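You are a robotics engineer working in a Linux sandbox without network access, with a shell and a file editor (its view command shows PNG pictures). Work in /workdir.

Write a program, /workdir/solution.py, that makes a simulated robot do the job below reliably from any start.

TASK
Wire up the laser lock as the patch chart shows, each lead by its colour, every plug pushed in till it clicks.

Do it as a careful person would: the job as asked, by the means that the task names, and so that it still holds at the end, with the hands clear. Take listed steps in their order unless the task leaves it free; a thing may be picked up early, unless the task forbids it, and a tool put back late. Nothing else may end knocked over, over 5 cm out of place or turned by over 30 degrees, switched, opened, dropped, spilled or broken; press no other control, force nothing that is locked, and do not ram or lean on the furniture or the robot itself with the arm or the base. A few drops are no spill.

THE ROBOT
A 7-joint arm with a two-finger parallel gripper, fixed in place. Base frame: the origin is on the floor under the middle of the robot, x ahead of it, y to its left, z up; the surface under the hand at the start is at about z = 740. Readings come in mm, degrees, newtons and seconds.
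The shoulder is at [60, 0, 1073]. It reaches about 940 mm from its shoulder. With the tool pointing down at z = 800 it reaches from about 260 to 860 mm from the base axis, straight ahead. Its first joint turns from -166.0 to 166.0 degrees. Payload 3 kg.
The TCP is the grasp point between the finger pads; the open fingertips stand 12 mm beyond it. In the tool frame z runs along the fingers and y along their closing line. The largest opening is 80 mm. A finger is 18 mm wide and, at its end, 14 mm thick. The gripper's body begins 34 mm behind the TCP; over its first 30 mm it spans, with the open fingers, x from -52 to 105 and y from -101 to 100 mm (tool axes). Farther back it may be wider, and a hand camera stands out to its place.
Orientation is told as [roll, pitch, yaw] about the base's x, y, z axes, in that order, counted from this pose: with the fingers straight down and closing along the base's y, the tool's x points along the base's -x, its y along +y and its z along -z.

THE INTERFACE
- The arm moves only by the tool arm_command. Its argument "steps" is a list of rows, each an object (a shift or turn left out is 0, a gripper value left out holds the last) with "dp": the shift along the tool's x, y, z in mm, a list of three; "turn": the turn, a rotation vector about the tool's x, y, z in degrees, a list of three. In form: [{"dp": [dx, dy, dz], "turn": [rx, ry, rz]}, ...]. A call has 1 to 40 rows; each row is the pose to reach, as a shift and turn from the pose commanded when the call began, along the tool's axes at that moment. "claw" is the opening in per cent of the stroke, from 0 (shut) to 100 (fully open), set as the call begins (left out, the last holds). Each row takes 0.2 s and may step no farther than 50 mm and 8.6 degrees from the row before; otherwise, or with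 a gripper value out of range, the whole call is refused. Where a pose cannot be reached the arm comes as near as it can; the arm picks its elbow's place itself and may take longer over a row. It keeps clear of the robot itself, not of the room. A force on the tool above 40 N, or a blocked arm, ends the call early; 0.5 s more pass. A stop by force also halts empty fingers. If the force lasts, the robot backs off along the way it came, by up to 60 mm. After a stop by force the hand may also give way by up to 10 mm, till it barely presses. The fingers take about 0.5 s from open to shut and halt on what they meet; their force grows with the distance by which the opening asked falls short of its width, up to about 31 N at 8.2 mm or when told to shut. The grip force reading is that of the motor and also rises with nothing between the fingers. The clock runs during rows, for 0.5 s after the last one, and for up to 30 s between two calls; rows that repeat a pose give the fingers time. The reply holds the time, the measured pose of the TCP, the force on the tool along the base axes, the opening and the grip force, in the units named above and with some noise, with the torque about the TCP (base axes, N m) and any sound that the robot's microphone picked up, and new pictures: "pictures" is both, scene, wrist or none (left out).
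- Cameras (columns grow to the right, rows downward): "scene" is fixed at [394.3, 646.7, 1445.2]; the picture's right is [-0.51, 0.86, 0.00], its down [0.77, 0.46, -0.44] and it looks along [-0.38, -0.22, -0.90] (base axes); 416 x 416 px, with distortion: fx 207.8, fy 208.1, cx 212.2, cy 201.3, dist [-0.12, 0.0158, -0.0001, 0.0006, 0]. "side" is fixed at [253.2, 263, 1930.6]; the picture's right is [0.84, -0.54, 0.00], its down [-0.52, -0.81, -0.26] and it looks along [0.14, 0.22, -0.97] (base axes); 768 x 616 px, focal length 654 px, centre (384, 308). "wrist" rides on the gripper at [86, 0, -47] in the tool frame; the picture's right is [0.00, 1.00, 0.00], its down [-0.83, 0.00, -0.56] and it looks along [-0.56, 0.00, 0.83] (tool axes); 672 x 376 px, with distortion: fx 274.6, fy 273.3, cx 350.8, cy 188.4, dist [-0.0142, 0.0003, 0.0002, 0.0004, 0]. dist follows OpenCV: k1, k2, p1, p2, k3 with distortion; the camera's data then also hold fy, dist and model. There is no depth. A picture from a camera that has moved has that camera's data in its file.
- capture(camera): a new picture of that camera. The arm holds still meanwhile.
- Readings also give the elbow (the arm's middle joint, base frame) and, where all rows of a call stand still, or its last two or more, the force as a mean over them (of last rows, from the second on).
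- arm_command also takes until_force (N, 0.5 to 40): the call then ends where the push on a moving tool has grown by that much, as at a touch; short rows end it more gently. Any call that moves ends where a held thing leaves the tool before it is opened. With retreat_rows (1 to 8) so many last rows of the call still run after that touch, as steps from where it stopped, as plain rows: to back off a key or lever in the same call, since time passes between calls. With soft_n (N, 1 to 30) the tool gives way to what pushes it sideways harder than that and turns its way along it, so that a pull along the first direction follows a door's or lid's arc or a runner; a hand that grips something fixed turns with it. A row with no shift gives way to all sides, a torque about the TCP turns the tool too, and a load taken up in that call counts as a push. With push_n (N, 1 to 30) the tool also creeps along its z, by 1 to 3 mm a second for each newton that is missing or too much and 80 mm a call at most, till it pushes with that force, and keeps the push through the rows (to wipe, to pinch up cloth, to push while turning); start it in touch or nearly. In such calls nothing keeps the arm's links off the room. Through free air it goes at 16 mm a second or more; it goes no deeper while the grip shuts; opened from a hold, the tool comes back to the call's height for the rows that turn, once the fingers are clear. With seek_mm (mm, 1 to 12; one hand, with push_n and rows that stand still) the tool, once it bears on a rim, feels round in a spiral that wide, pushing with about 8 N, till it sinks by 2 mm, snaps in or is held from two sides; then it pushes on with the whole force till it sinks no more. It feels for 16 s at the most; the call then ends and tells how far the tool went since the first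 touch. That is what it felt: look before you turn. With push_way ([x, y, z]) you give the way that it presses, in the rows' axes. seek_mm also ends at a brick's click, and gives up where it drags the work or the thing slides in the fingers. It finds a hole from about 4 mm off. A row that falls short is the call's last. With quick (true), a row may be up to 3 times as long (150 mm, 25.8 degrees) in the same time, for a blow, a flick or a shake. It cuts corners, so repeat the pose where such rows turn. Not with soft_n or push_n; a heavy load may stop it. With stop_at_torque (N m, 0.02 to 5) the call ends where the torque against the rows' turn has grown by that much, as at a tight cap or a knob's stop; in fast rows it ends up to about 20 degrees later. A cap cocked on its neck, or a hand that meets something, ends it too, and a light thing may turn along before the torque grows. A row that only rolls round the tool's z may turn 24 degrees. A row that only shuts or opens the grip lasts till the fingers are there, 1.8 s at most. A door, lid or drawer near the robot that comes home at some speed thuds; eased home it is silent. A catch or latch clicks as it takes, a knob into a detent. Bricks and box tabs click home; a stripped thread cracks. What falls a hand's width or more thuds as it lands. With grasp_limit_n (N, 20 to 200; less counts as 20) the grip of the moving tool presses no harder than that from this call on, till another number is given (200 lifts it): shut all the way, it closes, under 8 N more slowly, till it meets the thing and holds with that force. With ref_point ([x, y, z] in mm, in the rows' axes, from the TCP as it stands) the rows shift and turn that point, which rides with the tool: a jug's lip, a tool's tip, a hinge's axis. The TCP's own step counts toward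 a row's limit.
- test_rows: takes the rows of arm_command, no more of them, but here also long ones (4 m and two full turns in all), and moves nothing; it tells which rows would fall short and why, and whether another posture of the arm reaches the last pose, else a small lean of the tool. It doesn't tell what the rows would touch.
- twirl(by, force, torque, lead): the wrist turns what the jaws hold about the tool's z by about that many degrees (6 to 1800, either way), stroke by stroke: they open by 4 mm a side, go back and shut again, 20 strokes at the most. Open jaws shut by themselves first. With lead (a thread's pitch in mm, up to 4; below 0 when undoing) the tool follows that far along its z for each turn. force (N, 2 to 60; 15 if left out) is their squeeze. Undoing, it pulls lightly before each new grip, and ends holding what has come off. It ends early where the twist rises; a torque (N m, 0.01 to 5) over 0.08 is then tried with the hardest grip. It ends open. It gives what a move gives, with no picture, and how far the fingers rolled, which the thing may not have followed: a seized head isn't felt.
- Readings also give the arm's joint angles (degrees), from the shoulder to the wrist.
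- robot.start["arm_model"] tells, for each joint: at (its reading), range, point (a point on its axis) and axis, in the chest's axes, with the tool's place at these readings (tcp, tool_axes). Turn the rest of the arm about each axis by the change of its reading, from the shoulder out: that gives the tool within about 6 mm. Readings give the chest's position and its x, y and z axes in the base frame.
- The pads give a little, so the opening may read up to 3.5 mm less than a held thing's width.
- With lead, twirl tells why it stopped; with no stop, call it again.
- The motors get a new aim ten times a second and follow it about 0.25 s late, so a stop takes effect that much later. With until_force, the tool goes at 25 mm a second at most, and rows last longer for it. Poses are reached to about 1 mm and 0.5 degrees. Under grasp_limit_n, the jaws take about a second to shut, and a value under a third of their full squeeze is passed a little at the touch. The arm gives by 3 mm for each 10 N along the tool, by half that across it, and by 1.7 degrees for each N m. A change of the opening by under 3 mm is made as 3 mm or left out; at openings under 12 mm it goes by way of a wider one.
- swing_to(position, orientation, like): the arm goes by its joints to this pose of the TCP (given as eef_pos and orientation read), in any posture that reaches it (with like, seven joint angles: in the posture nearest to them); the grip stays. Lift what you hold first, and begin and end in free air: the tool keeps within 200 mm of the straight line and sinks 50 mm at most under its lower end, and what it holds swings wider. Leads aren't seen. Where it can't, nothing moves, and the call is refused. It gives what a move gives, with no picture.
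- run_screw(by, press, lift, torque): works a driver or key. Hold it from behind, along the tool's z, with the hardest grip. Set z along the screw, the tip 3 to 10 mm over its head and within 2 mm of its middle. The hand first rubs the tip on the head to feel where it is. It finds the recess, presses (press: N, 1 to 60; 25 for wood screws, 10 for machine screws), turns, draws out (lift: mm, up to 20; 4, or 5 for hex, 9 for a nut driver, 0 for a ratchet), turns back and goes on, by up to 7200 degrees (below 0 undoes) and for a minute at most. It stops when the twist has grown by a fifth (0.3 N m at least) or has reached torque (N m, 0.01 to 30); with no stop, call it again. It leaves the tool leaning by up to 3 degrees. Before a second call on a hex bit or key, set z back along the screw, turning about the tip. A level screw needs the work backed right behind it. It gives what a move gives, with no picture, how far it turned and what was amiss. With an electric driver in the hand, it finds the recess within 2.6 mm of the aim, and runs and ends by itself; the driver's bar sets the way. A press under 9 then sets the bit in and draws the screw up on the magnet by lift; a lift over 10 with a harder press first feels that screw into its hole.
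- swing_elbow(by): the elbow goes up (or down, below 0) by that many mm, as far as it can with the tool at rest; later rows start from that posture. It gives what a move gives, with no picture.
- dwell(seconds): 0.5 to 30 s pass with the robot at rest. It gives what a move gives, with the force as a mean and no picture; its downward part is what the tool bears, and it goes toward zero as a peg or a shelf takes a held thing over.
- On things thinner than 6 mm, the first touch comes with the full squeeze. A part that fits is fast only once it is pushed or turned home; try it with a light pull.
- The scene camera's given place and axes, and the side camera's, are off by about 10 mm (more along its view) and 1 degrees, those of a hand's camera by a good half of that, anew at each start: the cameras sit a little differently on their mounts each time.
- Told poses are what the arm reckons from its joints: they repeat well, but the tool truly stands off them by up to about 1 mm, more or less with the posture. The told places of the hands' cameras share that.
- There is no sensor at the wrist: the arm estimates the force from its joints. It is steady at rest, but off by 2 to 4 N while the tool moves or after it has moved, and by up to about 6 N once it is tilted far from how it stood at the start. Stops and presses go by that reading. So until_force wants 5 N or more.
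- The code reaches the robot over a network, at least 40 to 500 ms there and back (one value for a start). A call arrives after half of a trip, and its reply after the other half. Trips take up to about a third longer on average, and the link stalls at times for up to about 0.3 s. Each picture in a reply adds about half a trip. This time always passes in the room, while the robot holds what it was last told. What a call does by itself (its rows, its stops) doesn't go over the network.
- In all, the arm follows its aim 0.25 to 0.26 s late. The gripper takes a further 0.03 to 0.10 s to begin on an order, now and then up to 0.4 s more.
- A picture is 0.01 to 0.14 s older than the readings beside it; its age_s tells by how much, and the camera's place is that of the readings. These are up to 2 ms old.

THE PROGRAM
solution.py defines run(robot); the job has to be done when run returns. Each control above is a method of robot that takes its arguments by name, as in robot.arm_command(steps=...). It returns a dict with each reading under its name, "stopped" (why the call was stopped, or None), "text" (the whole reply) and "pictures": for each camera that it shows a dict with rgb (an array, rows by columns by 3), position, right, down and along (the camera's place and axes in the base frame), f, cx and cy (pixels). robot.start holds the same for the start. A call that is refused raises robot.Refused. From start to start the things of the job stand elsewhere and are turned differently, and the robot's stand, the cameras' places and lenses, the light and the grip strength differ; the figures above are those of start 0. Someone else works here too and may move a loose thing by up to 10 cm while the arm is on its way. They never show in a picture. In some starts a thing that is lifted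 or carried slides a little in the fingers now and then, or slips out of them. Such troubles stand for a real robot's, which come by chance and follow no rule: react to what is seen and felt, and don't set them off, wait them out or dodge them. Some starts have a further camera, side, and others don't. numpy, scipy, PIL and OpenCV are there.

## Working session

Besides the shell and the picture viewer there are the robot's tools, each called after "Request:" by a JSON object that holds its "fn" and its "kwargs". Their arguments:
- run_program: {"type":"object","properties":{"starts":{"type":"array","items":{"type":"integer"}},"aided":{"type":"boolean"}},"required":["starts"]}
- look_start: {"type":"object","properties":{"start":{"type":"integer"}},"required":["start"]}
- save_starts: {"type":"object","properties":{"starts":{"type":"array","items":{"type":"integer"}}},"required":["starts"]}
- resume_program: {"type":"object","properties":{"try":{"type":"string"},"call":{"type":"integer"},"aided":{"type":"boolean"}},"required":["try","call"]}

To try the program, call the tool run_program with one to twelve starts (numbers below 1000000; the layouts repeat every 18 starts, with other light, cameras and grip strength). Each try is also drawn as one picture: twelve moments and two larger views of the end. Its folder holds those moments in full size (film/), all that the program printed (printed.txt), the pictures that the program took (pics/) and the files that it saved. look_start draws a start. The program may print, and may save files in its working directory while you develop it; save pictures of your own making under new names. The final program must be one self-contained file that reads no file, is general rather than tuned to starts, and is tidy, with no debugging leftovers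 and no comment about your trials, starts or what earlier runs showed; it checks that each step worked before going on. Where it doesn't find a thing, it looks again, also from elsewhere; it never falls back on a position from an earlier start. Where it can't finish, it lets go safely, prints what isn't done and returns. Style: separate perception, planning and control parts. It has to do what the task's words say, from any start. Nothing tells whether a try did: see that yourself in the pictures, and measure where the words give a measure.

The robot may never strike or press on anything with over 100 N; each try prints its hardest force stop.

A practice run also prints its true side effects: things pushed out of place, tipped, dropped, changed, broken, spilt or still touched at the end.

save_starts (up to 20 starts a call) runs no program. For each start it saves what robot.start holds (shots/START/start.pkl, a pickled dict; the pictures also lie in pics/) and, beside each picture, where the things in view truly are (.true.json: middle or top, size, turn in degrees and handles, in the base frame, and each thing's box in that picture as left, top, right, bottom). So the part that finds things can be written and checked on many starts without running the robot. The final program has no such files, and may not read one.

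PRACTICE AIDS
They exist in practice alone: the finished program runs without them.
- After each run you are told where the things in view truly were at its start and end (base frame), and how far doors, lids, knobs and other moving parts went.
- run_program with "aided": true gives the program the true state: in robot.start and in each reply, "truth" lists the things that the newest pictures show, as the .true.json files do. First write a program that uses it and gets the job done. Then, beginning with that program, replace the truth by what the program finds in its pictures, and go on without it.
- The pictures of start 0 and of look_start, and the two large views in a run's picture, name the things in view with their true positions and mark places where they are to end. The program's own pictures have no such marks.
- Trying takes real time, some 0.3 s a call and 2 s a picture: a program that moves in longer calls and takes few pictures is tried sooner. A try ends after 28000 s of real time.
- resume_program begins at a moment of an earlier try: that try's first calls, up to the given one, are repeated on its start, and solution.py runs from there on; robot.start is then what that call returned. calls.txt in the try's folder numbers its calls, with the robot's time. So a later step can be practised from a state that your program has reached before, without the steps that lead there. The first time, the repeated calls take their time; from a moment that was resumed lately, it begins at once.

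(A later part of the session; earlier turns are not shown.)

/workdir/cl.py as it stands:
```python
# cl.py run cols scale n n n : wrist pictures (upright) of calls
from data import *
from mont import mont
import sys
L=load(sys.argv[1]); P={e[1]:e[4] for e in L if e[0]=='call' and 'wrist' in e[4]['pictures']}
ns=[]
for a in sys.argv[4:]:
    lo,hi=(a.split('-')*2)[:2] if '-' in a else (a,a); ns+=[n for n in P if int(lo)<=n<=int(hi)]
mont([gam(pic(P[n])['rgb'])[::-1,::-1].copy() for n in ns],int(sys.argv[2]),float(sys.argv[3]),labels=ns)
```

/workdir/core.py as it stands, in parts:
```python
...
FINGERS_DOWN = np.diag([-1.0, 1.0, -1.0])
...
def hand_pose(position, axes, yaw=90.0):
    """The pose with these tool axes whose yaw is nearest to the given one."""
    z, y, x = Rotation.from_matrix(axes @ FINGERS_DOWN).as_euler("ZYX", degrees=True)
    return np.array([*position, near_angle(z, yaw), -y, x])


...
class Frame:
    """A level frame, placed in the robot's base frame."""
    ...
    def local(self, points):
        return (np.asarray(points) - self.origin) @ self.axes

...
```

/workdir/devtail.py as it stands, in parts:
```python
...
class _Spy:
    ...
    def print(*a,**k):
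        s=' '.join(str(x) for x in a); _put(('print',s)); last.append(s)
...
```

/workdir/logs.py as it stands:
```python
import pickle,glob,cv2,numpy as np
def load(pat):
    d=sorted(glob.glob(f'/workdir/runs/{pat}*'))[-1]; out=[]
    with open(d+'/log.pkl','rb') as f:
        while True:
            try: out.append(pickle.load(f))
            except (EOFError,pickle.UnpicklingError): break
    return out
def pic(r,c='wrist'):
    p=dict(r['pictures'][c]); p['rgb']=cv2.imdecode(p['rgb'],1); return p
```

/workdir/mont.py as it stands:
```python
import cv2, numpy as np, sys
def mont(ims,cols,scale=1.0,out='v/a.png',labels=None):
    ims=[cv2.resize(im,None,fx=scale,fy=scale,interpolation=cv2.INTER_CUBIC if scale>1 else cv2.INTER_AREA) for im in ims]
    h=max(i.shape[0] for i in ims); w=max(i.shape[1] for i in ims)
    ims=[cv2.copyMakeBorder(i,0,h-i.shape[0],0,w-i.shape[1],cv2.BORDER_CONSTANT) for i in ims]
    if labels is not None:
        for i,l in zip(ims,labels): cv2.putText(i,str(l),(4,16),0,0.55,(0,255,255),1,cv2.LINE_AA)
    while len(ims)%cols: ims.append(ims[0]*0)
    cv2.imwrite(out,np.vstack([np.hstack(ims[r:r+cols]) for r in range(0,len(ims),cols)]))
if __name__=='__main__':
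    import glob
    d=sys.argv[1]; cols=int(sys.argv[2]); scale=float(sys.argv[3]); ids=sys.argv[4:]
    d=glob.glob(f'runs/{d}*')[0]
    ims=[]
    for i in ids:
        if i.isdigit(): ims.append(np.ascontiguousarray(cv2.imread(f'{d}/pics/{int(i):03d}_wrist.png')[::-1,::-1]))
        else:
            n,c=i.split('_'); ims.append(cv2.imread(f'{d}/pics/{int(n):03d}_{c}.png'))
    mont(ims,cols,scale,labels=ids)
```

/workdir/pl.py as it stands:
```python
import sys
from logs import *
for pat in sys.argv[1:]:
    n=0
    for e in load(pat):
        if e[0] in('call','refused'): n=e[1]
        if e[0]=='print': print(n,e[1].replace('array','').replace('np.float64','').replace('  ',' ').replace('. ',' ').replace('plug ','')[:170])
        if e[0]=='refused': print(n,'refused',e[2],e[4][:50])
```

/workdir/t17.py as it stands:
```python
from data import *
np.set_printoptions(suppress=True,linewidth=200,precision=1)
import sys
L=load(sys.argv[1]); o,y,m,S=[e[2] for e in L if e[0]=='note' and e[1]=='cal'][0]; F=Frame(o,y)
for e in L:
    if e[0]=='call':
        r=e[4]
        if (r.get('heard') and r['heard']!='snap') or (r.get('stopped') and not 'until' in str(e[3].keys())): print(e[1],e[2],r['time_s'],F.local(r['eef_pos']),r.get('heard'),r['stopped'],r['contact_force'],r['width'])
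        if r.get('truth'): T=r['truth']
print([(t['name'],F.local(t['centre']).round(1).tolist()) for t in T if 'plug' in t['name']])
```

View /workdir/v/a.png

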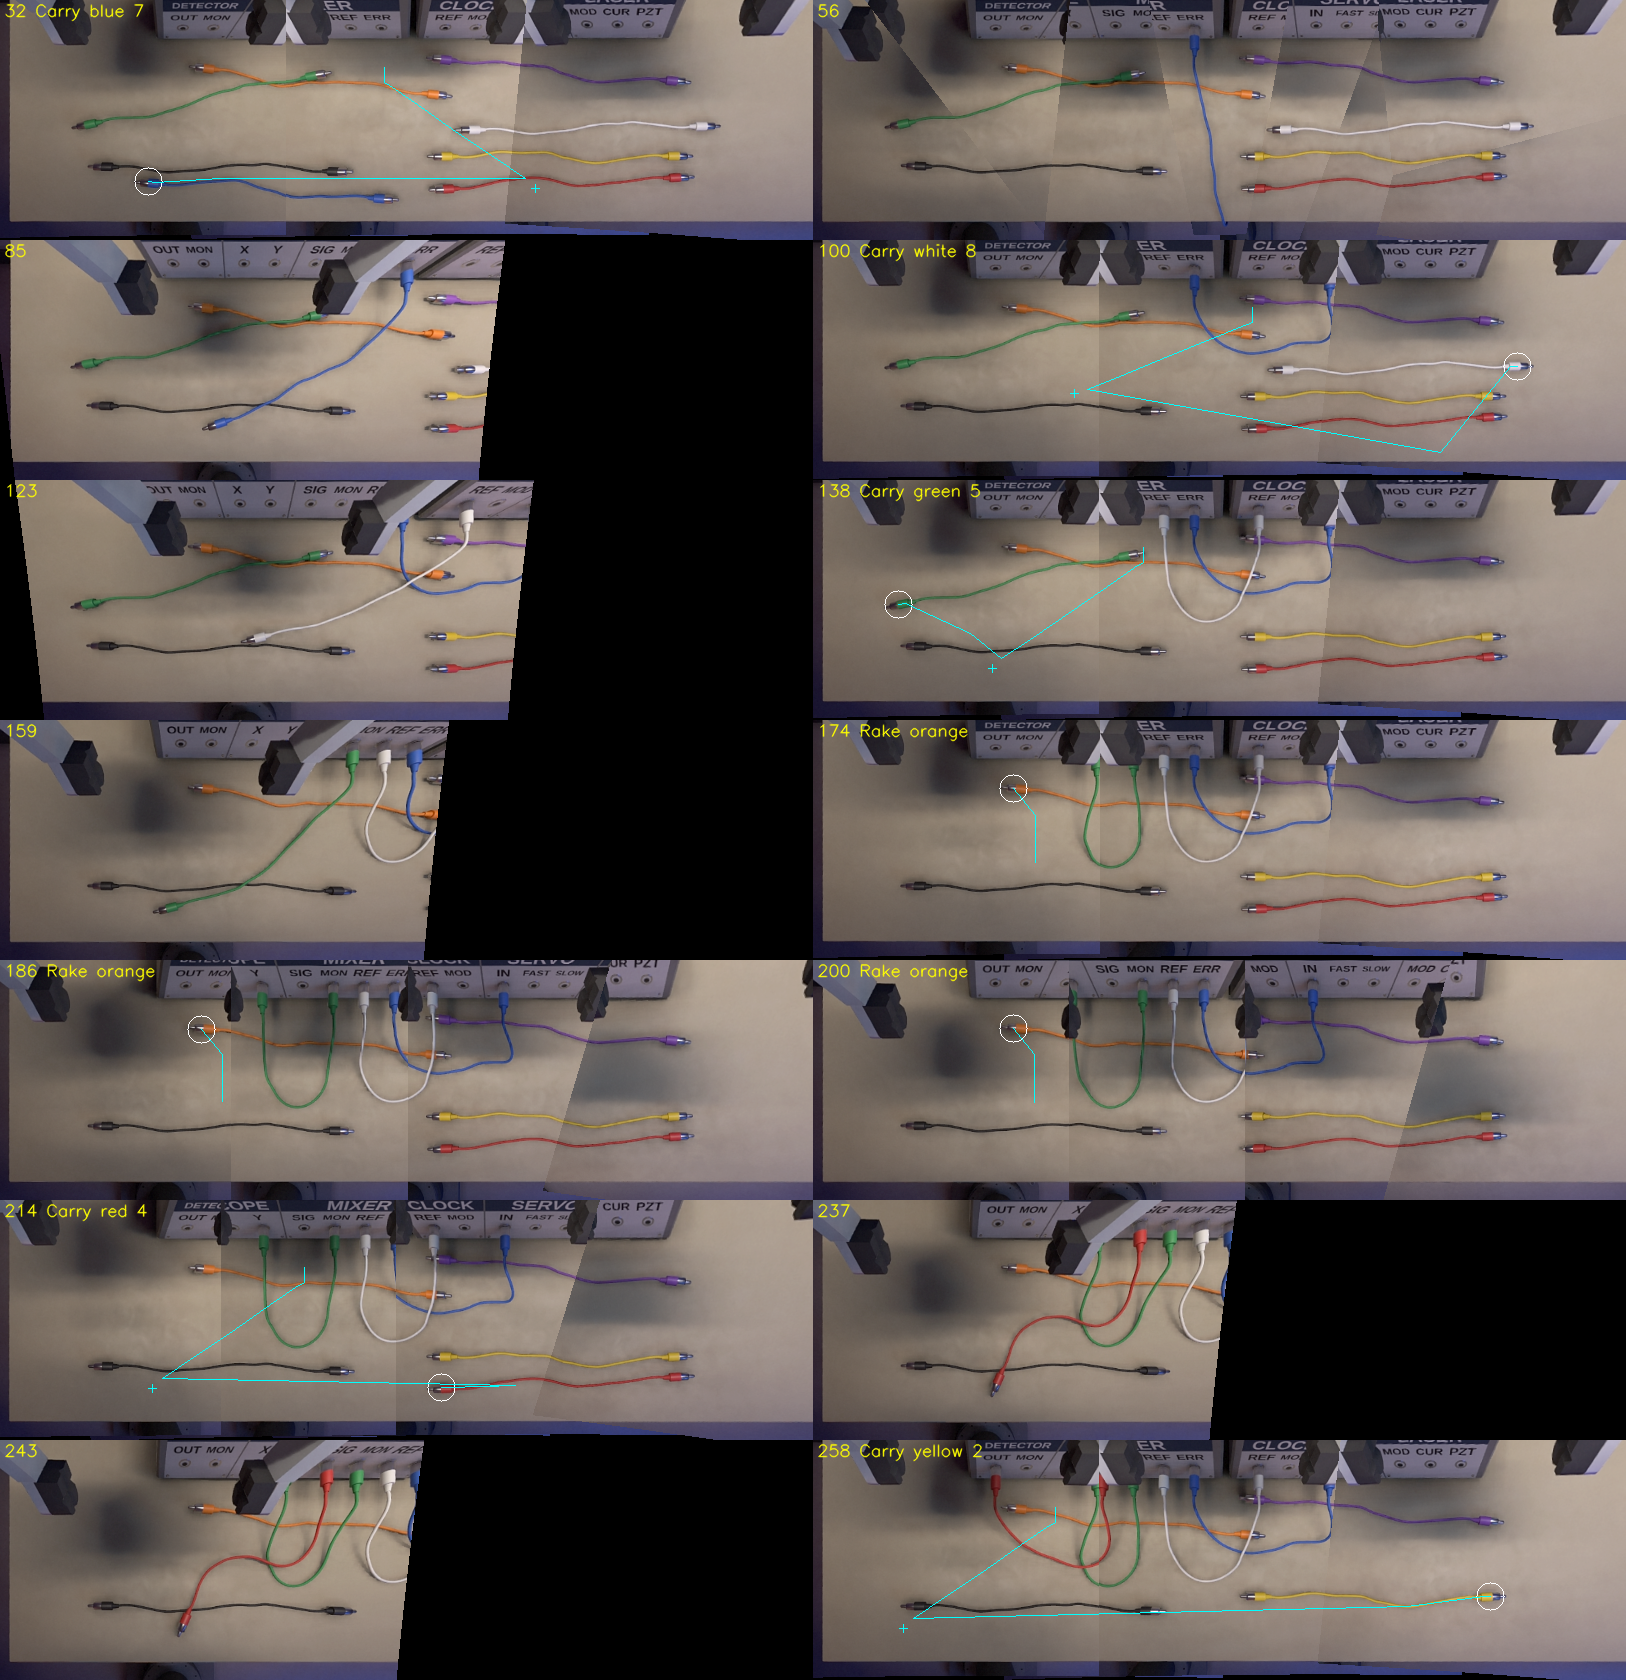

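```bash
cd /workdir; python3 top.py 014_start144 270 420; cp v/a.png v/b.png; python3 cl.py 014_start144 3 0.8 180-181 194-195 208-209 238-239 285-307; grep -n "" runs/014_start144/calls.txt | sed -n 268,278p | cut -c1-260
```

```text
268:268 591.7 s arm_command
269:269 593.2 s arm_command
270:270 598.8 s arm_command
271:271 604.7 s arm_command
272:272 609.0 s arm_command
273:273 611.4 s arm_command
274:274 612.9 s arm_command
275:275 614.4 s arm_command
276:276 615.7 s arm_command
277:277 619.0 s swing_to
278:278 619.9 s arm_command
```

View /workdir/v/a.png

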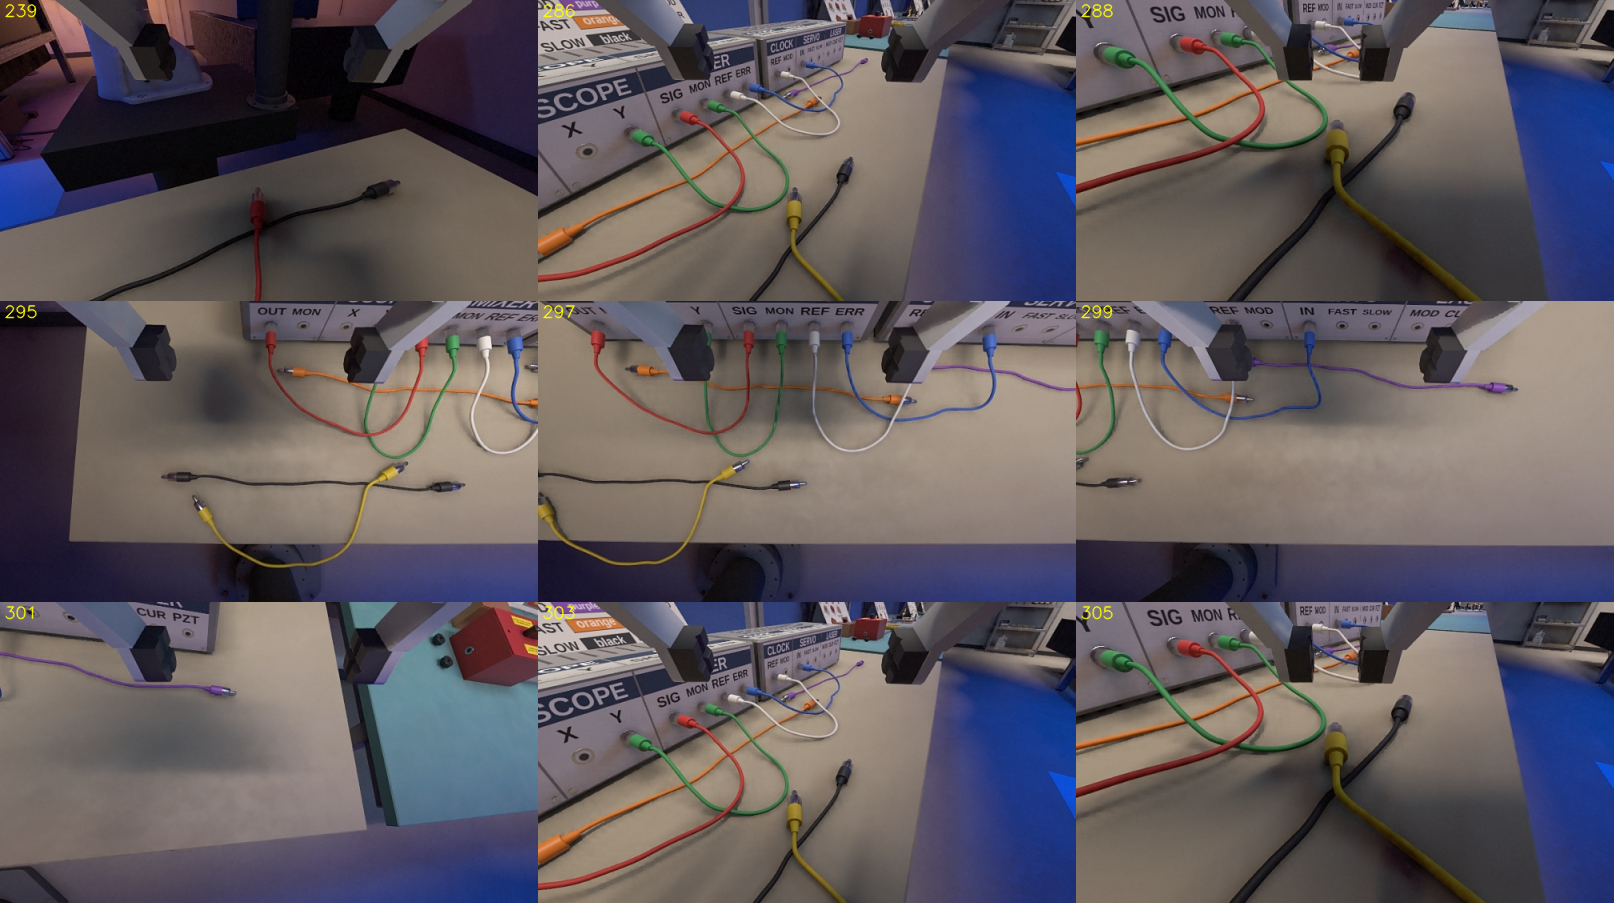

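View /workdir/v/b.png

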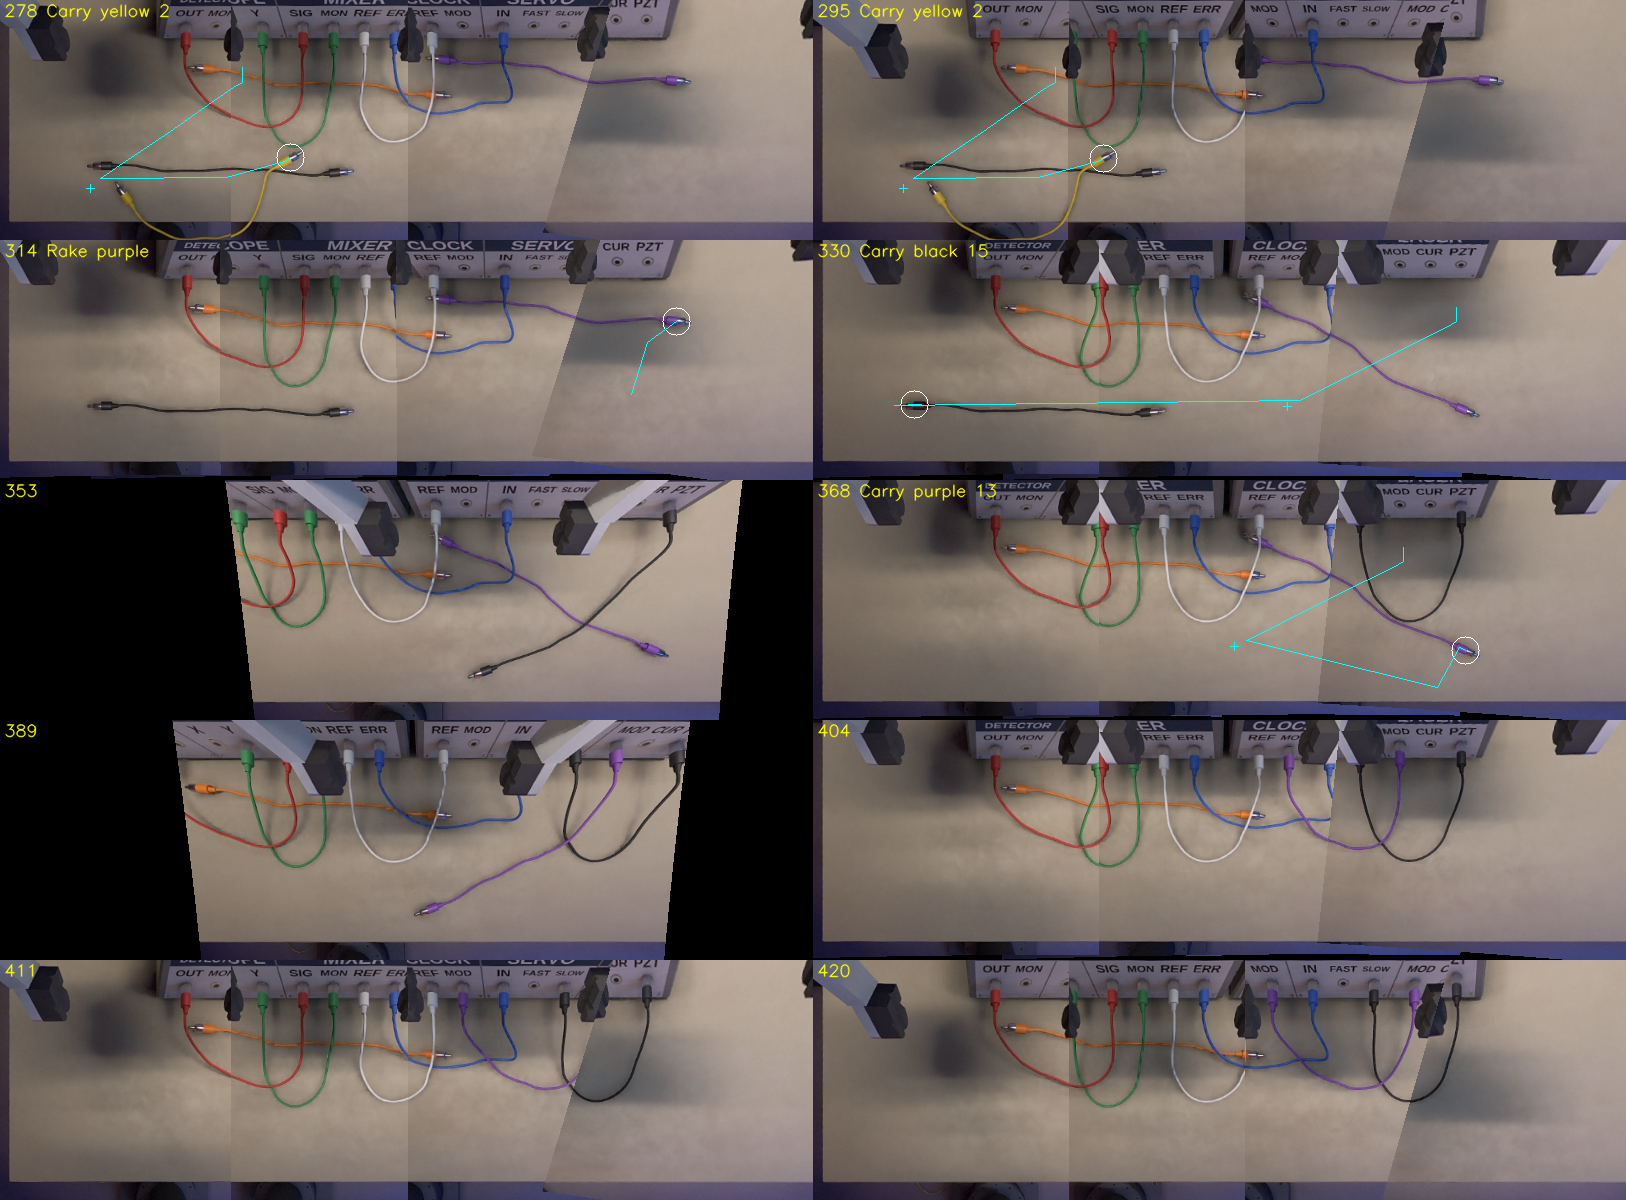

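```bash
cd /workdir; cat > cs.py <<'E'
# cs.py run a-b ...: call summaries
from data import *
import sys
np.set_printoptions(suppress=True,linewidth=220,precision=0)
L=load(sys.argv[1]); c=[e[2] for e in L if e[0]=='note' and e[1]=='cal']; F=Frame(*c[0][:2]) if c else Frame()
R=[tuple(map(int,(a.split('-')*2)[:2])) for a in sys.argv[2:]]
for e in L:
    if e[0]=='call' and any(a<=e[1]<=b for a,b in R):
        r=e[4]
        if 'eef_pos' not in r: print(e[1],e[2]); continue
        p=hand_pose(F.local(r['eef_pos']),F.axes.T@Rotation.from_euler('xyz',r['orientation'],degrees=True).as_matrix()@FINGERS_DOWN)
        kw={k:v for k,v in e[3].items() if k not in('steps','like','position','orientation')}
        extra=[l for l in r['text'].split('\n') if 'short' in l or 'note' in l]
        print(e[1],e[2][:5],len(e[3].get('steps',[])),r['time_s'],p.round(1),np.array(r['joint angles']).round(),r['width'],(np.array(r['contact_force'])@F.axes).round(),kw or '',r.get('heard') or '',(r['stopped'] or '')[:60],extra or '')
E
python3 cs.py 014_start144 181-183 195-196 209-210 269-276 288-291 305-311 44-48
```

```text
44 arm_c 24 85.9 [  60. -208.  410.  175.    6.   -0.] [ 93. -30.   1. 137.   7.  72. -83.] 11.7 [ 0. -0.  1.]    
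45 arm_c 27 92.0 [ 519. -208.  410.  146.    6.    0.] [  68.    3.  -27.  104.    7.   76. -106.] 11.7 [ 1.  0. -0.]    
46 arm_c 31 98.9 [306. -40.  50.  90.  21.   0.] [ 77.  34.  -1. 122.  57.   6. -70.] 11.6 [0. 1. 1.]    
47 arm_c 2 100.0 [306. -40.  53.  90.  21.   0.] [ 77.  34.  -1. 122.  57.   7. -69.] 11.6 [1. 1. 1.] {'pictures': 'wrist'}   
48 arm_c 12 103.3 [307. -25.  52.  90.  20.  -0.] [ 80.  35.  -5. 120.  53.   9. -64.] 11.7 [ -2. -20.   2.] {'until_force': 24}   
181 arm_c 3 412.2 [ 61. -57. 139.  84.  26.   0.] [121.  17. -22. 143.  17.  -4.   0.] 80.0 [0. 2. 1.]    
182 arm_c 1 413.2 [ 61. -57. 140.  84.  26.   0.] [122.  17. -22. 143.  17.  -4.   0.] 80.0 [0. 2. 0.] {'pictures': 'wrist'}   
183 arm_c 3 414.8 [ 61. -57. 140.  84.  26.   0.] [122.  17. -22. 143.  17.  -4.   0.] 80.0 [0. 2. 0.] {'claw': 100.0}   
195 arm_c 3 435.8 [ 62. -57. 140.  87.  26.  -0.] [109.  16. -17. 143. -18.  -4.  26.] 80.0 [-0.  1. -1.]    
196 arm_c 1 436.7 [ 62. -57. 140.  87.  26.  -0.] [109.  16. -17. 143. -18.  -4.  26.] 80.0 [-1.  1. -1.] {'pictures': 'wrist'}   
209 arm_c 3 459.0 [ 62. -57. 140.  86.  26.   0.] [110.  16. -17. 143. -14.  -4.  24.] 80.0 [-0.  2. -1.]    
210 arm_c 1 460.0 [ 61. -58. 140.  86.  26.   0.] [110.  16. -17. 143. -14.  -4.  24.] 80.0 [-1.  2.  0.] {'pictures': 'wrist'}   
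269 arm_c 3 593.2 [ 736. -174.   19.    2.   21.   -0.] [ 64.  66. -35.  82.  36.  27.  19.] 11.5 [ 1.  0. -2.] {'claw': 0.0}   
270 arm_c 24 598.8 [ 622. -190.  410.    2.    6.   -0.] [ 86.  24. -57.  88.  18.  74.  26.] 11.4 [ 1.  1. -1.]    
271 arm_c 36 604.7 [ -58. -207.  413.   32.    6.    0.] [125. -24.  -8. 131. -10.  72.  89.] 11.4 [ 2.  0. -1.]    ["out of reach, approached as far as the arm can: row 26 (row 26: the arm would meet the robot's body; short by 12.0 mm and 1.0 degrees)"]
272 arm_c 18 609.0 [ 156. -184.   42.   20.   21.   -0.] [124.  24. -40. 150. -51.   6. 118.] 11.4 [ 1.  1. -1.]    
273 arm_c 7 611.4 [ 156. -185.   19.   20.   21.   -0.] [128.  30. -42. 150. -41.  -0. 113.] 11.4 [ 1.  1. -1.] {'until_force': 8}  stopped in row 7: the force on the tool changed by as much a 
274 arm_c 3 612.9 [ 156. -185.   19.   20.   21.   -0.] [128.  31. -42. 150. -41.  -0. 113.] 23.4 [ 1.  1. -1.] {'claw': 28.75}   
275 arm_c 4 614.4 [ 157. -186.  150.   20.   21.   -0.] [143.  -4. -58. 154. -51.  28. 110.] 23.4 [ 1.  1. -0.]    
276 arm_c 1 615.7 [ 157. -185.  150.   20.   21.   -0.] [143.  -4. -58. 154. -51.  29. 110.] 79.7 [ 1.  2. -0.] {'claw': 100.0}   
288 arm_c 3 640.0 [ 156. -181.   58.   31.   21.    0.] [121.  20. -40. 150. -64.   4. 118.] 21.4 [ 2.  1. -1.] {'pictures': 'wrist'}   
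289 arm_c 2 641.7 [ 157. -182.   35.   31.   21.    0.] [129.  29. -46. 149. -59.  -3. 116.] 21.4 [ 0.  1. -0.]    
290 arm_c 6 643.6 [ 156. -182.   24.   31.   21.    0.] [129.  32. -47. 148. -58.  -6. 118.] 21.4 [ 0.  0. -1.] {'until_force': 10}   ["out of reach, approached as far as the arm can: row 6 (row 6: the arm would meet the robot's body; short by 5.0 mm and 0.0 degrees)"]
291 arm_c 3 645.1 [ 156. -182.   24.   31.   21.    0.] [129.  32. -47. 148. -58.  -6. 118.] 27.4 [ 1.  0. -1.] {'claw': 34.24999999999999}   
305 arm_c 3 672.7 [ 156. -182.   59.   30.   21.   -0.] [120.  20. -39. 150. -65.   5. 119.] 20.6 [1. 1. 0.] {'pictures': 'wrist'}   
306 arm_c 2 674.4 [ 156. -182.   34.   31.   20.    0.] [127.  28. -45. 149. -59.  -3. 116.] 20.6 [ 1. -0. -0.]    
307 arm_c 6 676.4 [ 157. -182.   24.   31.   21.    0.] [130.  32. -47. 148. -59.  -6. 119.] 20.6 [ 0.  0. -0.] {'until_force': 10}   ["out of reach, approached as far as the arm can: row 6 (row 6: the arm would meet the robot's body; short by 5.0 mm and 0.0 degrees)"]
308 arm_c 3 677.9 [ 157. -182.   24.   31.   21.    0.] [129.  32. -47. 148. -59.  -6. 119.] 10.4 [0. 0. 0.] {'claw': 0.0}   
309 arm_c 24 683.4 [  68. -205.  410.   30.    6.    0.] [132. -34. -28. 137. -22.  74.  85.] 10.3 [-0. -0. -1.]    
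310 arm_c 18 686.3 [ -88. -207.  410.   34.    6.   -0.] [156. -25. -32. 129. -20.  75.  99.] 0.0 [ 1.  0. -0.]  thud stopped in row 9: the held thing left the tool; the commande 
311 arm_c 3 687.8 [ -89. -207.  410.   34.    6.   -0.] [156. -25. -32. 129. -20.  75.  99.] 23.0 [ 1. -0. -0.] {'claw': 28.75} thud, thud, thud  
```

```bash
cd /workdir; python3 cl.py 014_start144 3 0.8 182 196 210
```

```text
(no output)
```

View /workdir/v/a.png

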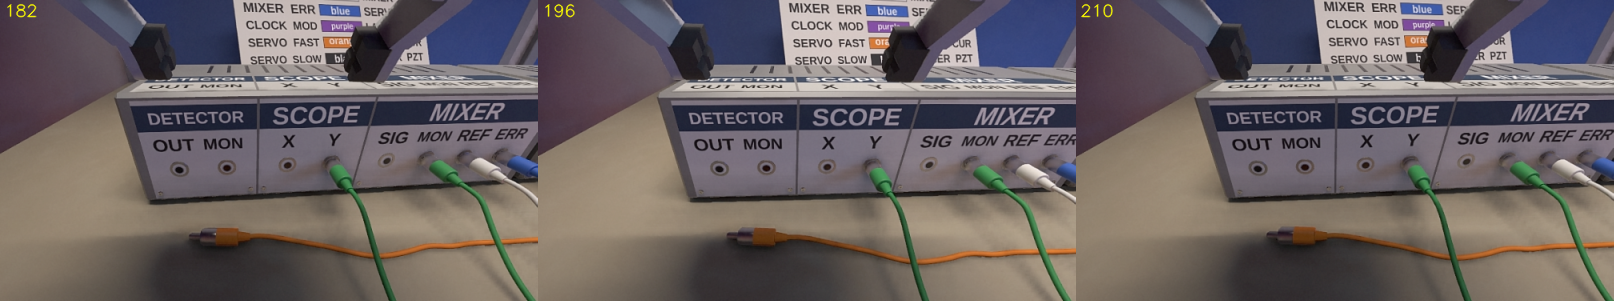

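```bash
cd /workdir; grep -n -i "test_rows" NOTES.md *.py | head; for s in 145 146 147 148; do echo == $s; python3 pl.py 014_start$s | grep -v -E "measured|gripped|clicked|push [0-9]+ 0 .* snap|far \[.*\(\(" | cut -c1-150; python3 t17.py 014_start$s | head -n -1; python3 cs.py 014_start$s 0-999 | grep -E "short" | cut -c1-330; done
```

```text
== 145
9 refused swing_to it found no way there; nothing moved
33 cal [-98.3 604 739.9] [0.13 0.41]
115 trying again: the orange is not where it was 241.6
129 trying again: the orange is not where it was 265.3
144  rake purple [712 -58  6.] -5 0 [682 -45 17 85 20  0.] [ 652 -147.] [-0.5 0.2 -0.9]
272  rake orange [-97 -46  6.] 158 0 [-64 -48 17 68 20  0.] [ -64 -187.] [-0.2 0.4 0.2]
308  pulled pop 11.5 None
346  rake green [194 -47  6.] 349 0 [165 -33 18 79 26  0.] [ 165 -171.] [-0.3 0.2 0.9]
403  push 5 0 2.0 None [-0.2 -2.2 -2.1] [ -1 -21.3 -0.3] 11.5
406  push 5 2 2.0 None [-0.2 -1.5 -0.8] [ 0.1 -19.4  1.2] 11.5
409  push 5 -2 2.0 None [ 0.4 -4.9 -5.9] [ 0.5 0 -0.1] 11.5
412  push 5 4 2.0 snap [0.3 2.5 3.4] [-1.3 -9.5 -2.1] 11.5
438  holes [] missed []
438 filled 16
308 arm_command 656.2 [522.1 -45.2  50.1] pop None [1.4, 0.3, 0.4] 11.5
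== 146
30 cal [-48.4 603.9 739.4] [0.12 0.42]
230  rake purple [354 -67  6.] 190 0 [383 -52 17 100 20  0.] [ 383 -170.] [-0.5 0.3 0.6]
330 trying again: the purple is not where it was 774.8
336 trying again: the purple is not where it was 785.8
345  pulled pop 11.5 None
378  holes [] missed []
378 filled 16
345 arm_command 804.2 [429.5 -44.5  50. ] pop None [0.2, 2.3, -0.3] 11.5
== 147
28 cal [ 1.4 604.5 739 ] [0.09 0.3 ]
75  rake white [647 -51  6.] 1 0 [616 -42 17 91 20  0.] [ 616 -150.] [ 0.1 0.2 -0.4]
185  push 15 0 -0.0 None [ 1.4 -6.3 -1 ] [-4.2 -3.1 -0.2] 12.0
188  push 15 2 -0.0 None [-0 -6.3 1.6] [-2 -4.2 -0.5] 12.0
191  push 15 -2 -0.0 None [ 1.5 -6.8 -3.1] [-4.2 -5.7 -2.3] 12.0
194  push 15 4 -0.0 None [-0.4 -6.8 3.2] [-1.3 -2.4 -1.8] 12.0
197  push 15 -4 -0.0 None [ 2.8 -7.5 -4.7] [-5.2 -3.7 -2.2] 12.0
201 trying again: the did not click into LASER PZT 465.1
216  push 15 0 2.3 None [ 1.1 -3.8 0.1] [-4.3 -5.3 -0.9] 11.6
219  push 15 2 2.3 snap [ 0.3 -0.1 1.5] [-0.7 2.2 0.5] 11.6
233  rake green [174 -89  6.] 341 0 [148 -69 17 71 20  0.] [ 148 -165.] [ 0.1 0.2 -0.7]
247  rake green [-131  4  6.] 151 0 [-99 -2 17 61 20  0.] [ -99 -191.] [0.5 0.2 0.2]
299  rake orange [ 76 -24  6.] 176 78 [145 -30 18 76 30  0.] [ 97 -191.] [0.7 1.1 1.3]
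419  holes [] missed []
419 filled 16
== 148
28 cal [604.4 98.1 739.5] [0.12 0.35]
259  rake orange [-140 -23  6.] 182 0 [-109  -9  17  82  20  0.] [-109 -171.] [ 0.5 -0.3 0.5]
305 trying again: no can be taken 824.5
314 trying again: no can be taken 842.0
323 trying again: no can be taken 861.2
336 trying again: no room for a finger behind the green 889.7
346 trying again: no can be taken 908.5
355 trying again: no can be taken 927.6
368 trying again: no room for a finger behind the green 956.9
378 trying again: no can be taken 977.4
379 filled 14
```

```bash
cd /workdir; python3 top.py 014_start148 0 345; cp v/a.png v/b.png; python3 cs.py 014_start147 183-219 | cut -c1-300; python3 cs.py 014_start145 400-412 | cut -c1-200; python3 cs.py 014_start149 0-60 | cut -c1-150 | head -30; python3 pl.py 014_start149 | head
```

```text
183 arm_c 35 427.6 [693. -41.  51.  96.  21. -16.] [ 48.  71. -10.  56.  29.  31. -69.] 12.0 [-1. -1. -1.]    
184 arm_c 2 428.9 [693. -39.  50.  96.  20. -16.] [ 48.  71. -11.  55.  29.  32. -68.] 12.0 [-2. -2. -1.] {'pictures': 'wrist'}   
185 arm_c 12 431.9 [694. -29.  50.  97.  21. -16.] [ 47.  74. -10.  51.  28.  32. -68.] 12.0 [-4. -3. -0.] {'until_force': 24}  stopped in row 10: the force on the tool changed by as much  
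186 arm_c 2 433.1 [693. -38.  50.  96.  20. -16.] [ 48.  72. -11.  54.  28.  32. -68.] 12.0 [-3. -0. -2.]    
187 arm_c 2 434.3 [693. -39.  52.  96.  20. -16.] [ 48.  71. -11.  56.  28.  31. -68.] 12.0 [-3.  0. -0.] {'pictures': 'wrist'}   
188 arm_c 12 437.6 [693. -29.  52.  96.  20. -15.] [ 48.  74. -11.  50.  27.  35. -66.] 12.0 [-2. -4. -0.] {'until_force': 24}  stopped in row 11: the force on the tool changed by as much  
189 arm_c 2 438.8 [692. -38.  53.  95.  20. -16.] [ 48.  71. -11.  56.  28.  31. -67.] 12.0 [-2.  1. -0.]    
190 arm_c 2 440.0 [694. -39.  49.  96.  20. -16.] [ 47.  71. -10.  55.  28.  31. -68.] 12.0 [-3. -1. -0.] {'pictures': 'wrist'}   
191 arm_c 12 442.8 [695. -30.  47.  96.  21. -16.] [ 47.  74. -10.  51.  27.  32. -67.] 12.0 [-4. -6. -2.] {'until_force': 24}  stopped in row 9: the force on the tool changed by as much a 
192 arm_c 2 444.0 [692. -38.  49.  95.  19. -16.] [ 48.  72. -11.  54.  27.  32. -66.] 12.0 [ 0. -2. -1.]    
193 arm_c 2 445.2 [692. -40.  54.  95.  20. -16.] [ 48.  71. -11.  55.  27.  32. -66.] 12.0 [-0. -2. -1.] {'pictures': 'wrist'}   
194 arm_c 12 448.4 [693. -30.  54.  96.  20. -16.] [ 47.  73. -10.  51.  26.  33. -65.] 12.0 [-1. -2. -2.] {'until_force': 24}  stopped in row 11: the force on the tool changed by as much  
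195 arm_c 2 449.6 [691. -39.  55.  96.  21. -16.] [ 47.  70.  -9.  57.  27.  30. -68.] 12.0 [-2. -1. -2.]    
196 arm_c 2 450.8 [694. -39.  46.  96.  20. -16.] [ 47.  72. -10.  54.  26.  31. -67.] 12.0 [-2.  0. -1.] {'pictures': 'wrist'}   
197 arm_c 12 453.8 [696. -30.  46.  96.  21. -16.] [ 46.  74. -10.  49.  26.  33. -66.] 12.0 [-5. -4. -2.] {'until_force': 24}  stopped in row 10: the force on the tool changed by as much  
198 arm_c 2 455.0 [693. -38.  48.  96.  20. -16.] [ 47.  72.  -9.  54.  26.  31. -67.] 12.0 [-3.  3. -3.]    
199 arm_c 7 457.2 [693. -88. 117.  96.  20. -16.] [ 44.  55.  -8.  74.  27.  28. -72.] 12.0 [-2. -1. -0.]    
200 arm_c 24 462.9 [ 333. -238.   44.  216.   21.    0.] [  43.   26.    8.  130.    2.   45. -167.] 12.0 [ 1.  1. -0.]    
201 arm_c 7 465.1 [ 333. -239.   17.  216.   21.    0.] [  43.   30.    8.  129.    2.   42. -167.] 12.0 [1. 4. 2.] {'until_force': 8}   
202 arm_c 3 466.7 [ 333. -239.   17.  216.   21.    0.] [  43.   30.    8.  129.    2.   42. -167.] 23.0 [1. 4. 2.] {'claw': 28.75}   
203 arm_c 4 468.3 [ 333. -239.  150.  216.   21.    0.] [  40.   12.   11.  131.    4.   58. -167.] 23.0 [-1.  2. -2.]    
204 arm_c 1 469.7 [ 333. -239.  150.  216.   21.    0.] [  40.   12.   11.  130.    4.   58. -167.] 80.0 [-1.  1. -1.] {'claw': 100.0}   
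205 swing 0 474.2 [ 336. -123.  207.   90.  -29.    0.] [ 64.  25.  -0. 101. -12.  81. -21.] 80.0 [0. 3. 1.]    
206 arm_c 1 475.2 [ 336. -123.  207.   90.  -29.    0.] [ 64.  25.  -0. 101. -12.  81. -21.] 80.0 [0. 3. 1.] {'pictures': 'wrist'}   
207 swing 0 479.7 [ 368. -235.  140.  184.   21.    0.] [  41.   15.    5.  129.   16.   54. -150.] 80.0 [ 0.  3. -1.]    
208 arm_c 1 480.6 [ 368. -234.  140.  184.   21.    0.] [  41.   15.    5.  129.   16.   54. -150.] 80.0 [ 0.  3. -1.] {'pictures': 'wrist'}   
209 arm_c 1 482.5 [ 349. -236.  130.  184.   21.    0.] [  42.   14.    6.  132.   16.   51. -149.] 21.5 [ 0.  0. -1.] {'claw': 26.25}   
210 arm_c 3 483.9 [ 349. -236.   58.  184.   21.   -0.] [  44.   24.    4.  131.   20.   42. -153.] 21.5 [1. 2. 1.] {'pictures': 'wrist'}   
211 arm_c 2 485.6 [ 348. -237.   35.  184.   21.    0.] [  44.   27.    5.  130.   20.   40. -153.] 21.5 [0. 2. 1.]    
212 arm_c 6 487.6 [ 348. -236.   19.  184.   21.    0.] [  44.   29.    5.  130.   19.   38. -154.] 21.5 [ 3.  3. -1.] {'until_force': 10}   
213 arm_c 3 489.2 [ 348. -236.   19.  184.   21.    0.] [  44.   29.    5.  130.   19.   38. -154.] 11.6 [ 3.  3. -1.] {'claw': 0.0}   
214 arm_c 31 496.2 [692. -40.  53.  96.  21. -16.] [ 46.  70.  -9.  56.  26.  30. -68.] 11.6 [-1. -1. -2.]    
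215 arm_c 2 497.4 [692. -39.  52.  95.  20. -16.] [ 47.  71. -10.  56.  26.  31. -66.] 11.6 [-1. -2. -2.] {'pictures': 'wrist'}   
216 arm_c 12 500.8 [694. -27.  53.  96.  20. -15.] [ 46.  74.  -9.  49.  25.  34. -65.] 11.6 [-4. -5. -1.] {'until_force': 24}  stopped in row 12: the force on the tool changed by as much  
217 arm_c 2 502.0 [692. -37.  53.  96.  20. -17.] [ 47.  70.  -9.  56.  25.  30. -66.] 11.6 [-3. -2. -1.]    
218 arm_c 2 503.2 [693. -40.  55.  96.  20. -16.] [ 46.  70.  -9.  56.  26.  32. -67.] 11.6 [-3. -1. -2.] {'pictures': 'wrist'}   
219 arm_c 12 506.7 [693. -23.  54.  96.  20. -16.] [ 47.  74.  -9.  49.  24.  34. -64.] 11.6 [-1.  2.  0.] {'until_force': 24} snap stopped in row 12: the force on the tool changed by as much  
400 arm_c 33 870.4 [ 474. -165.  409.  158.    6.   -0.] [  76.   -3.  -24.  110.    5.   74. -106.] 11.2 [-1. -1. -1.]    
401 arm_c 32 877.4 [226. -40.  52.  90.  21.   0.] [ 83.  31.   7. 130.  45.  -4. -47.] 11.5 [-1. -1. -0.]    
402 arm_c 2 878.4 [226. -39.  52.  90.  21.   0.] [ 83.  31.   6. 130.  44.  -3. -47.] 11.5 [ 1. -1. -1.] {'pictures': 'wrist'}   
403 arm_c 12 881.5 [226. -25.  51.  90.  20.  -0.] [ 91.  32.  -2. 127.  46.   1. -45.] 11.5 [ -1. -21.  -0.] {'until_force': 24}   
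404 arm_c 2 882.5 [227. -31.  56.  90.  22.  -0.] [ 84.  32.   6. 129.  48.  -4. -50.] 11.5 [-0. -1. -1.]    
405 arm_c 2 883.6 [226. -38.  55.  90.  21.   0.] [ 86.  31.   4. 130.  47.  -2. -49.] 11.5 [-1. -1. -1.] {'pictures': 'wrist'}   
406 arm_c 11 886.5 [226. -24.  52.  90.  20.   0.] [ 89.  32.   0. 127.  45.   0. -46.] 11.5 [  0. -19.   1.] {'until_force': 24}   
407 arm_c 2 887.5 [225. -32.  57.  90.  22.  -0.] [ 85.  31.   5. 129.  47.  -3. -48.] 11.5 [ 0.  1. -1.]    
408 arm_c 2 888.7 [227. -39.  51.  90.  21.  -0.] [ 85.  31.   5. 130.  47.  -3. -49.] 11.5 [ 1.  0. -1.] {'pictures': 'wrist'}   
409 arm_c 12 891.9 [226. -28.  47.  90.  20.   0.] [ 89.  33.   0. 128.  44.   0. -45.] 11.5 [ 0.  0. -0.] {'until_force': 24}  stopped in row 12: the force on the tool changed by as much  
410 arm_c 2 892.9 [226. -38.  52.  90.  21.  -0.] [ 85.  31.   5. 130.  46.  -3. -48.] 11.5 [ 0.  0. -2.]    
411 arm_c 2 894.0 [225. -40.  56.  90.  21.   0.] [ 84.  30.   5. 130.  46.  -3. -48.] 11.5 [ 1. -0. -1.] {'pictures': 'wrist'}   
412 arm_c 12 897.1 [226. -20.  56.  90.  20.   0.] [ 89.  32.   0. 127.  44.   1. -45.] 11.5 [ -1. -10.  -2.] {'until_force': 24} snap  
1 swing 0 3.8 [388. 216. 920.  45.  -0.  -0.] [ 33. -11.   0. 157.  -1.  34. -11.] 79.9 [-0.  1.  0.]    
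2 arm_c 1 4.8 [388. 216. 920.  45.   0.  -0.] [ 33. -11.   0. 157.   0.  34. -12.] 79.9 [-0.  0.  0.] {'pictures': 'wrist'}   
3 swing 0 7.1 [622. -17. 920.  45.  -0.   0.] [ -2.  14.   0. 124.   0.  42. -47.] 79.9 [-1.  1. -1.]    
4 arm_c 1 8.2 [622. -17. 920.  45.  -0.   0.] [ -2.  14.   0. 124.   0.  42. -47.] 79.9 [-1.  2. -0.] {'pictures': 'wrist'}   
5 swing 0 10.9 [ 363.  304. 1223.   45.   -5.   -0.] [ 44. -20.   1. 116.   0.  88.  -0.] 79.9 [ 0. -0. -1.]    
6 arm_c 1 11.9 [ 364.  304. 1223.   45.   -5.    0.] [ 44. -20.   1. 116.   0.  89.  -0.] 79.9 [ 0. -0. -0.] {'pictures': 'wrist'}   
7 capture
8 capture
9 swing 0 17.7 [389. 216. 920.  45.  -0.  -0.] [ 37. -11.  -4. 157.  -2.  34. -11.] 79.9 [-1.  0.  1.]    
10 arm_c 1 18.8 [389. 217. 920.  45.  -0.  -0.] [ 37. -11.  -4. 157.  -2.  34. -11.] 79.9 [-1.  0.  1.] {'pictures': 'wrist'}   
11 swing 0 21.2 [622. -18. 920.  45.  -0.   0.] [ -1.  14.  -1. 124.   0.  42. -47.] 79.9 [-0.  2.  0.]    
12 arm_c 1 22.3 [622. -18. 920.  45.  -0.  -0.] [ -1.  14.  -1. 124.   0.  42. -47.] 79.9 [-0.  2. -0.] {'pictures': 'wrist'}   
13 swing 0 24.9 [ 490.   -0. 1223.    0.   -5.    0.] [ -1. -20.   0. 117.   0.  88.  -0.] 79.9 [-1.  0. -1.]    
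14 arm_c 1 25.9 [ 490.   -0. 1223.    0.   -5.    0.] [ -1. -20.   0. 117.   0.  88.  -0.] 79.9 [-0.  0. -1.] {'pictures': 'wrist'}   
15 capture
16 capture
17 swing 0 31.7 [388. 216. 920.  45.  -0.   0.] [ 34. -11.  -0. 157.  -0.  34. -11.] 79.9 [-1.  1.  2.]    
18 arm_c 1 32.8 [388. 216. 920.  45.  -0.   0.] [ 34. -11.  -1. 157.   0.  34. -11.] 79.9 [-0.  1.  1.] {'pictures': 'wrist'}   
19 swing 0 35.2 [622. -18. 920.  45.  -0.   0.] [ -2.  14.  -0. 124.   0.  42. -47.] 79.9 [-1.  1.  0.]    
20 arm_c 1 36.3 [622. -17. 920.  45.  -0.   0.] [ -2.  14.  -0. 124.   0.  42. -47.] 79.9 [-1.  1.  0.] {'pictures': 'wrist'}   
21 swing 0 40.4 [  60.  429. 1223.   90.   -5.    0.] [ 92. -20.  -2. 117.  -1.  88.   1.] 79.9 [1. 2. 1.]    
22 arm_c 1 41.5 [  60.  430. 1223.   90.   -5.    0.] [ 92. -20.  -2. 117.  -0.  88.   0.] 79.9 [1. 2. 1.] {'pictures': 'wrist'}   
23 capture
24 capture
25 swing 0 47.4 [389. 216. 920.  45.   0.   0.] [ 35. -11.  -2. 157.  -0.  34. -11.] 79.9 [-0.  1.  1.]    
26 arm_c 1 48.5 [389. 216. 920.  45.   0.   0.] [ 35. -11.  -2. 157.  -1.  34. -11.] 79.9 [-0.  2.  1.] {'pictures': 'wrist'}   
27 swing 0 50.9 [622. -17. 920.  45.   0.   0.] [ -2.  14.   0. 124.   0.  42. -47.] 79.9 [-1.  1.  0.]    
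28 arm_c 1 52.0 [622. -17. 920.  45.   0.   0.] [ -2.  14.   0. 124.   0.  42. -47.] 79.9 [-1.  1.  0.] {'pictures': 'wrist'}   
29 swing 0 54.6 [ 364. -304. 1223.  -45.   -5.    0.] [-44. -20.  -1. 116.   0.  88.   0.] 79.9 [ 1. -0. -0.]    
30 arm_c 1 55.7 [ 364. -304. 1223.  -45.   -5.    0.] [-44. -20.  -1. 116.  -0.  89.  -0.] 79.9 [ 1. -0.  0.] {'pictures': 'wrist'}   
37 refused swing_to it found no way there; nothing moved
52 Traceback (most recent call last):
 File "solution.py", line 1528, in run
  try: _run(_Spy(robot))
     ~~~~^^^^^^^^^^^^^
 File "solution.py", line 1490, in run
  job.fin
```

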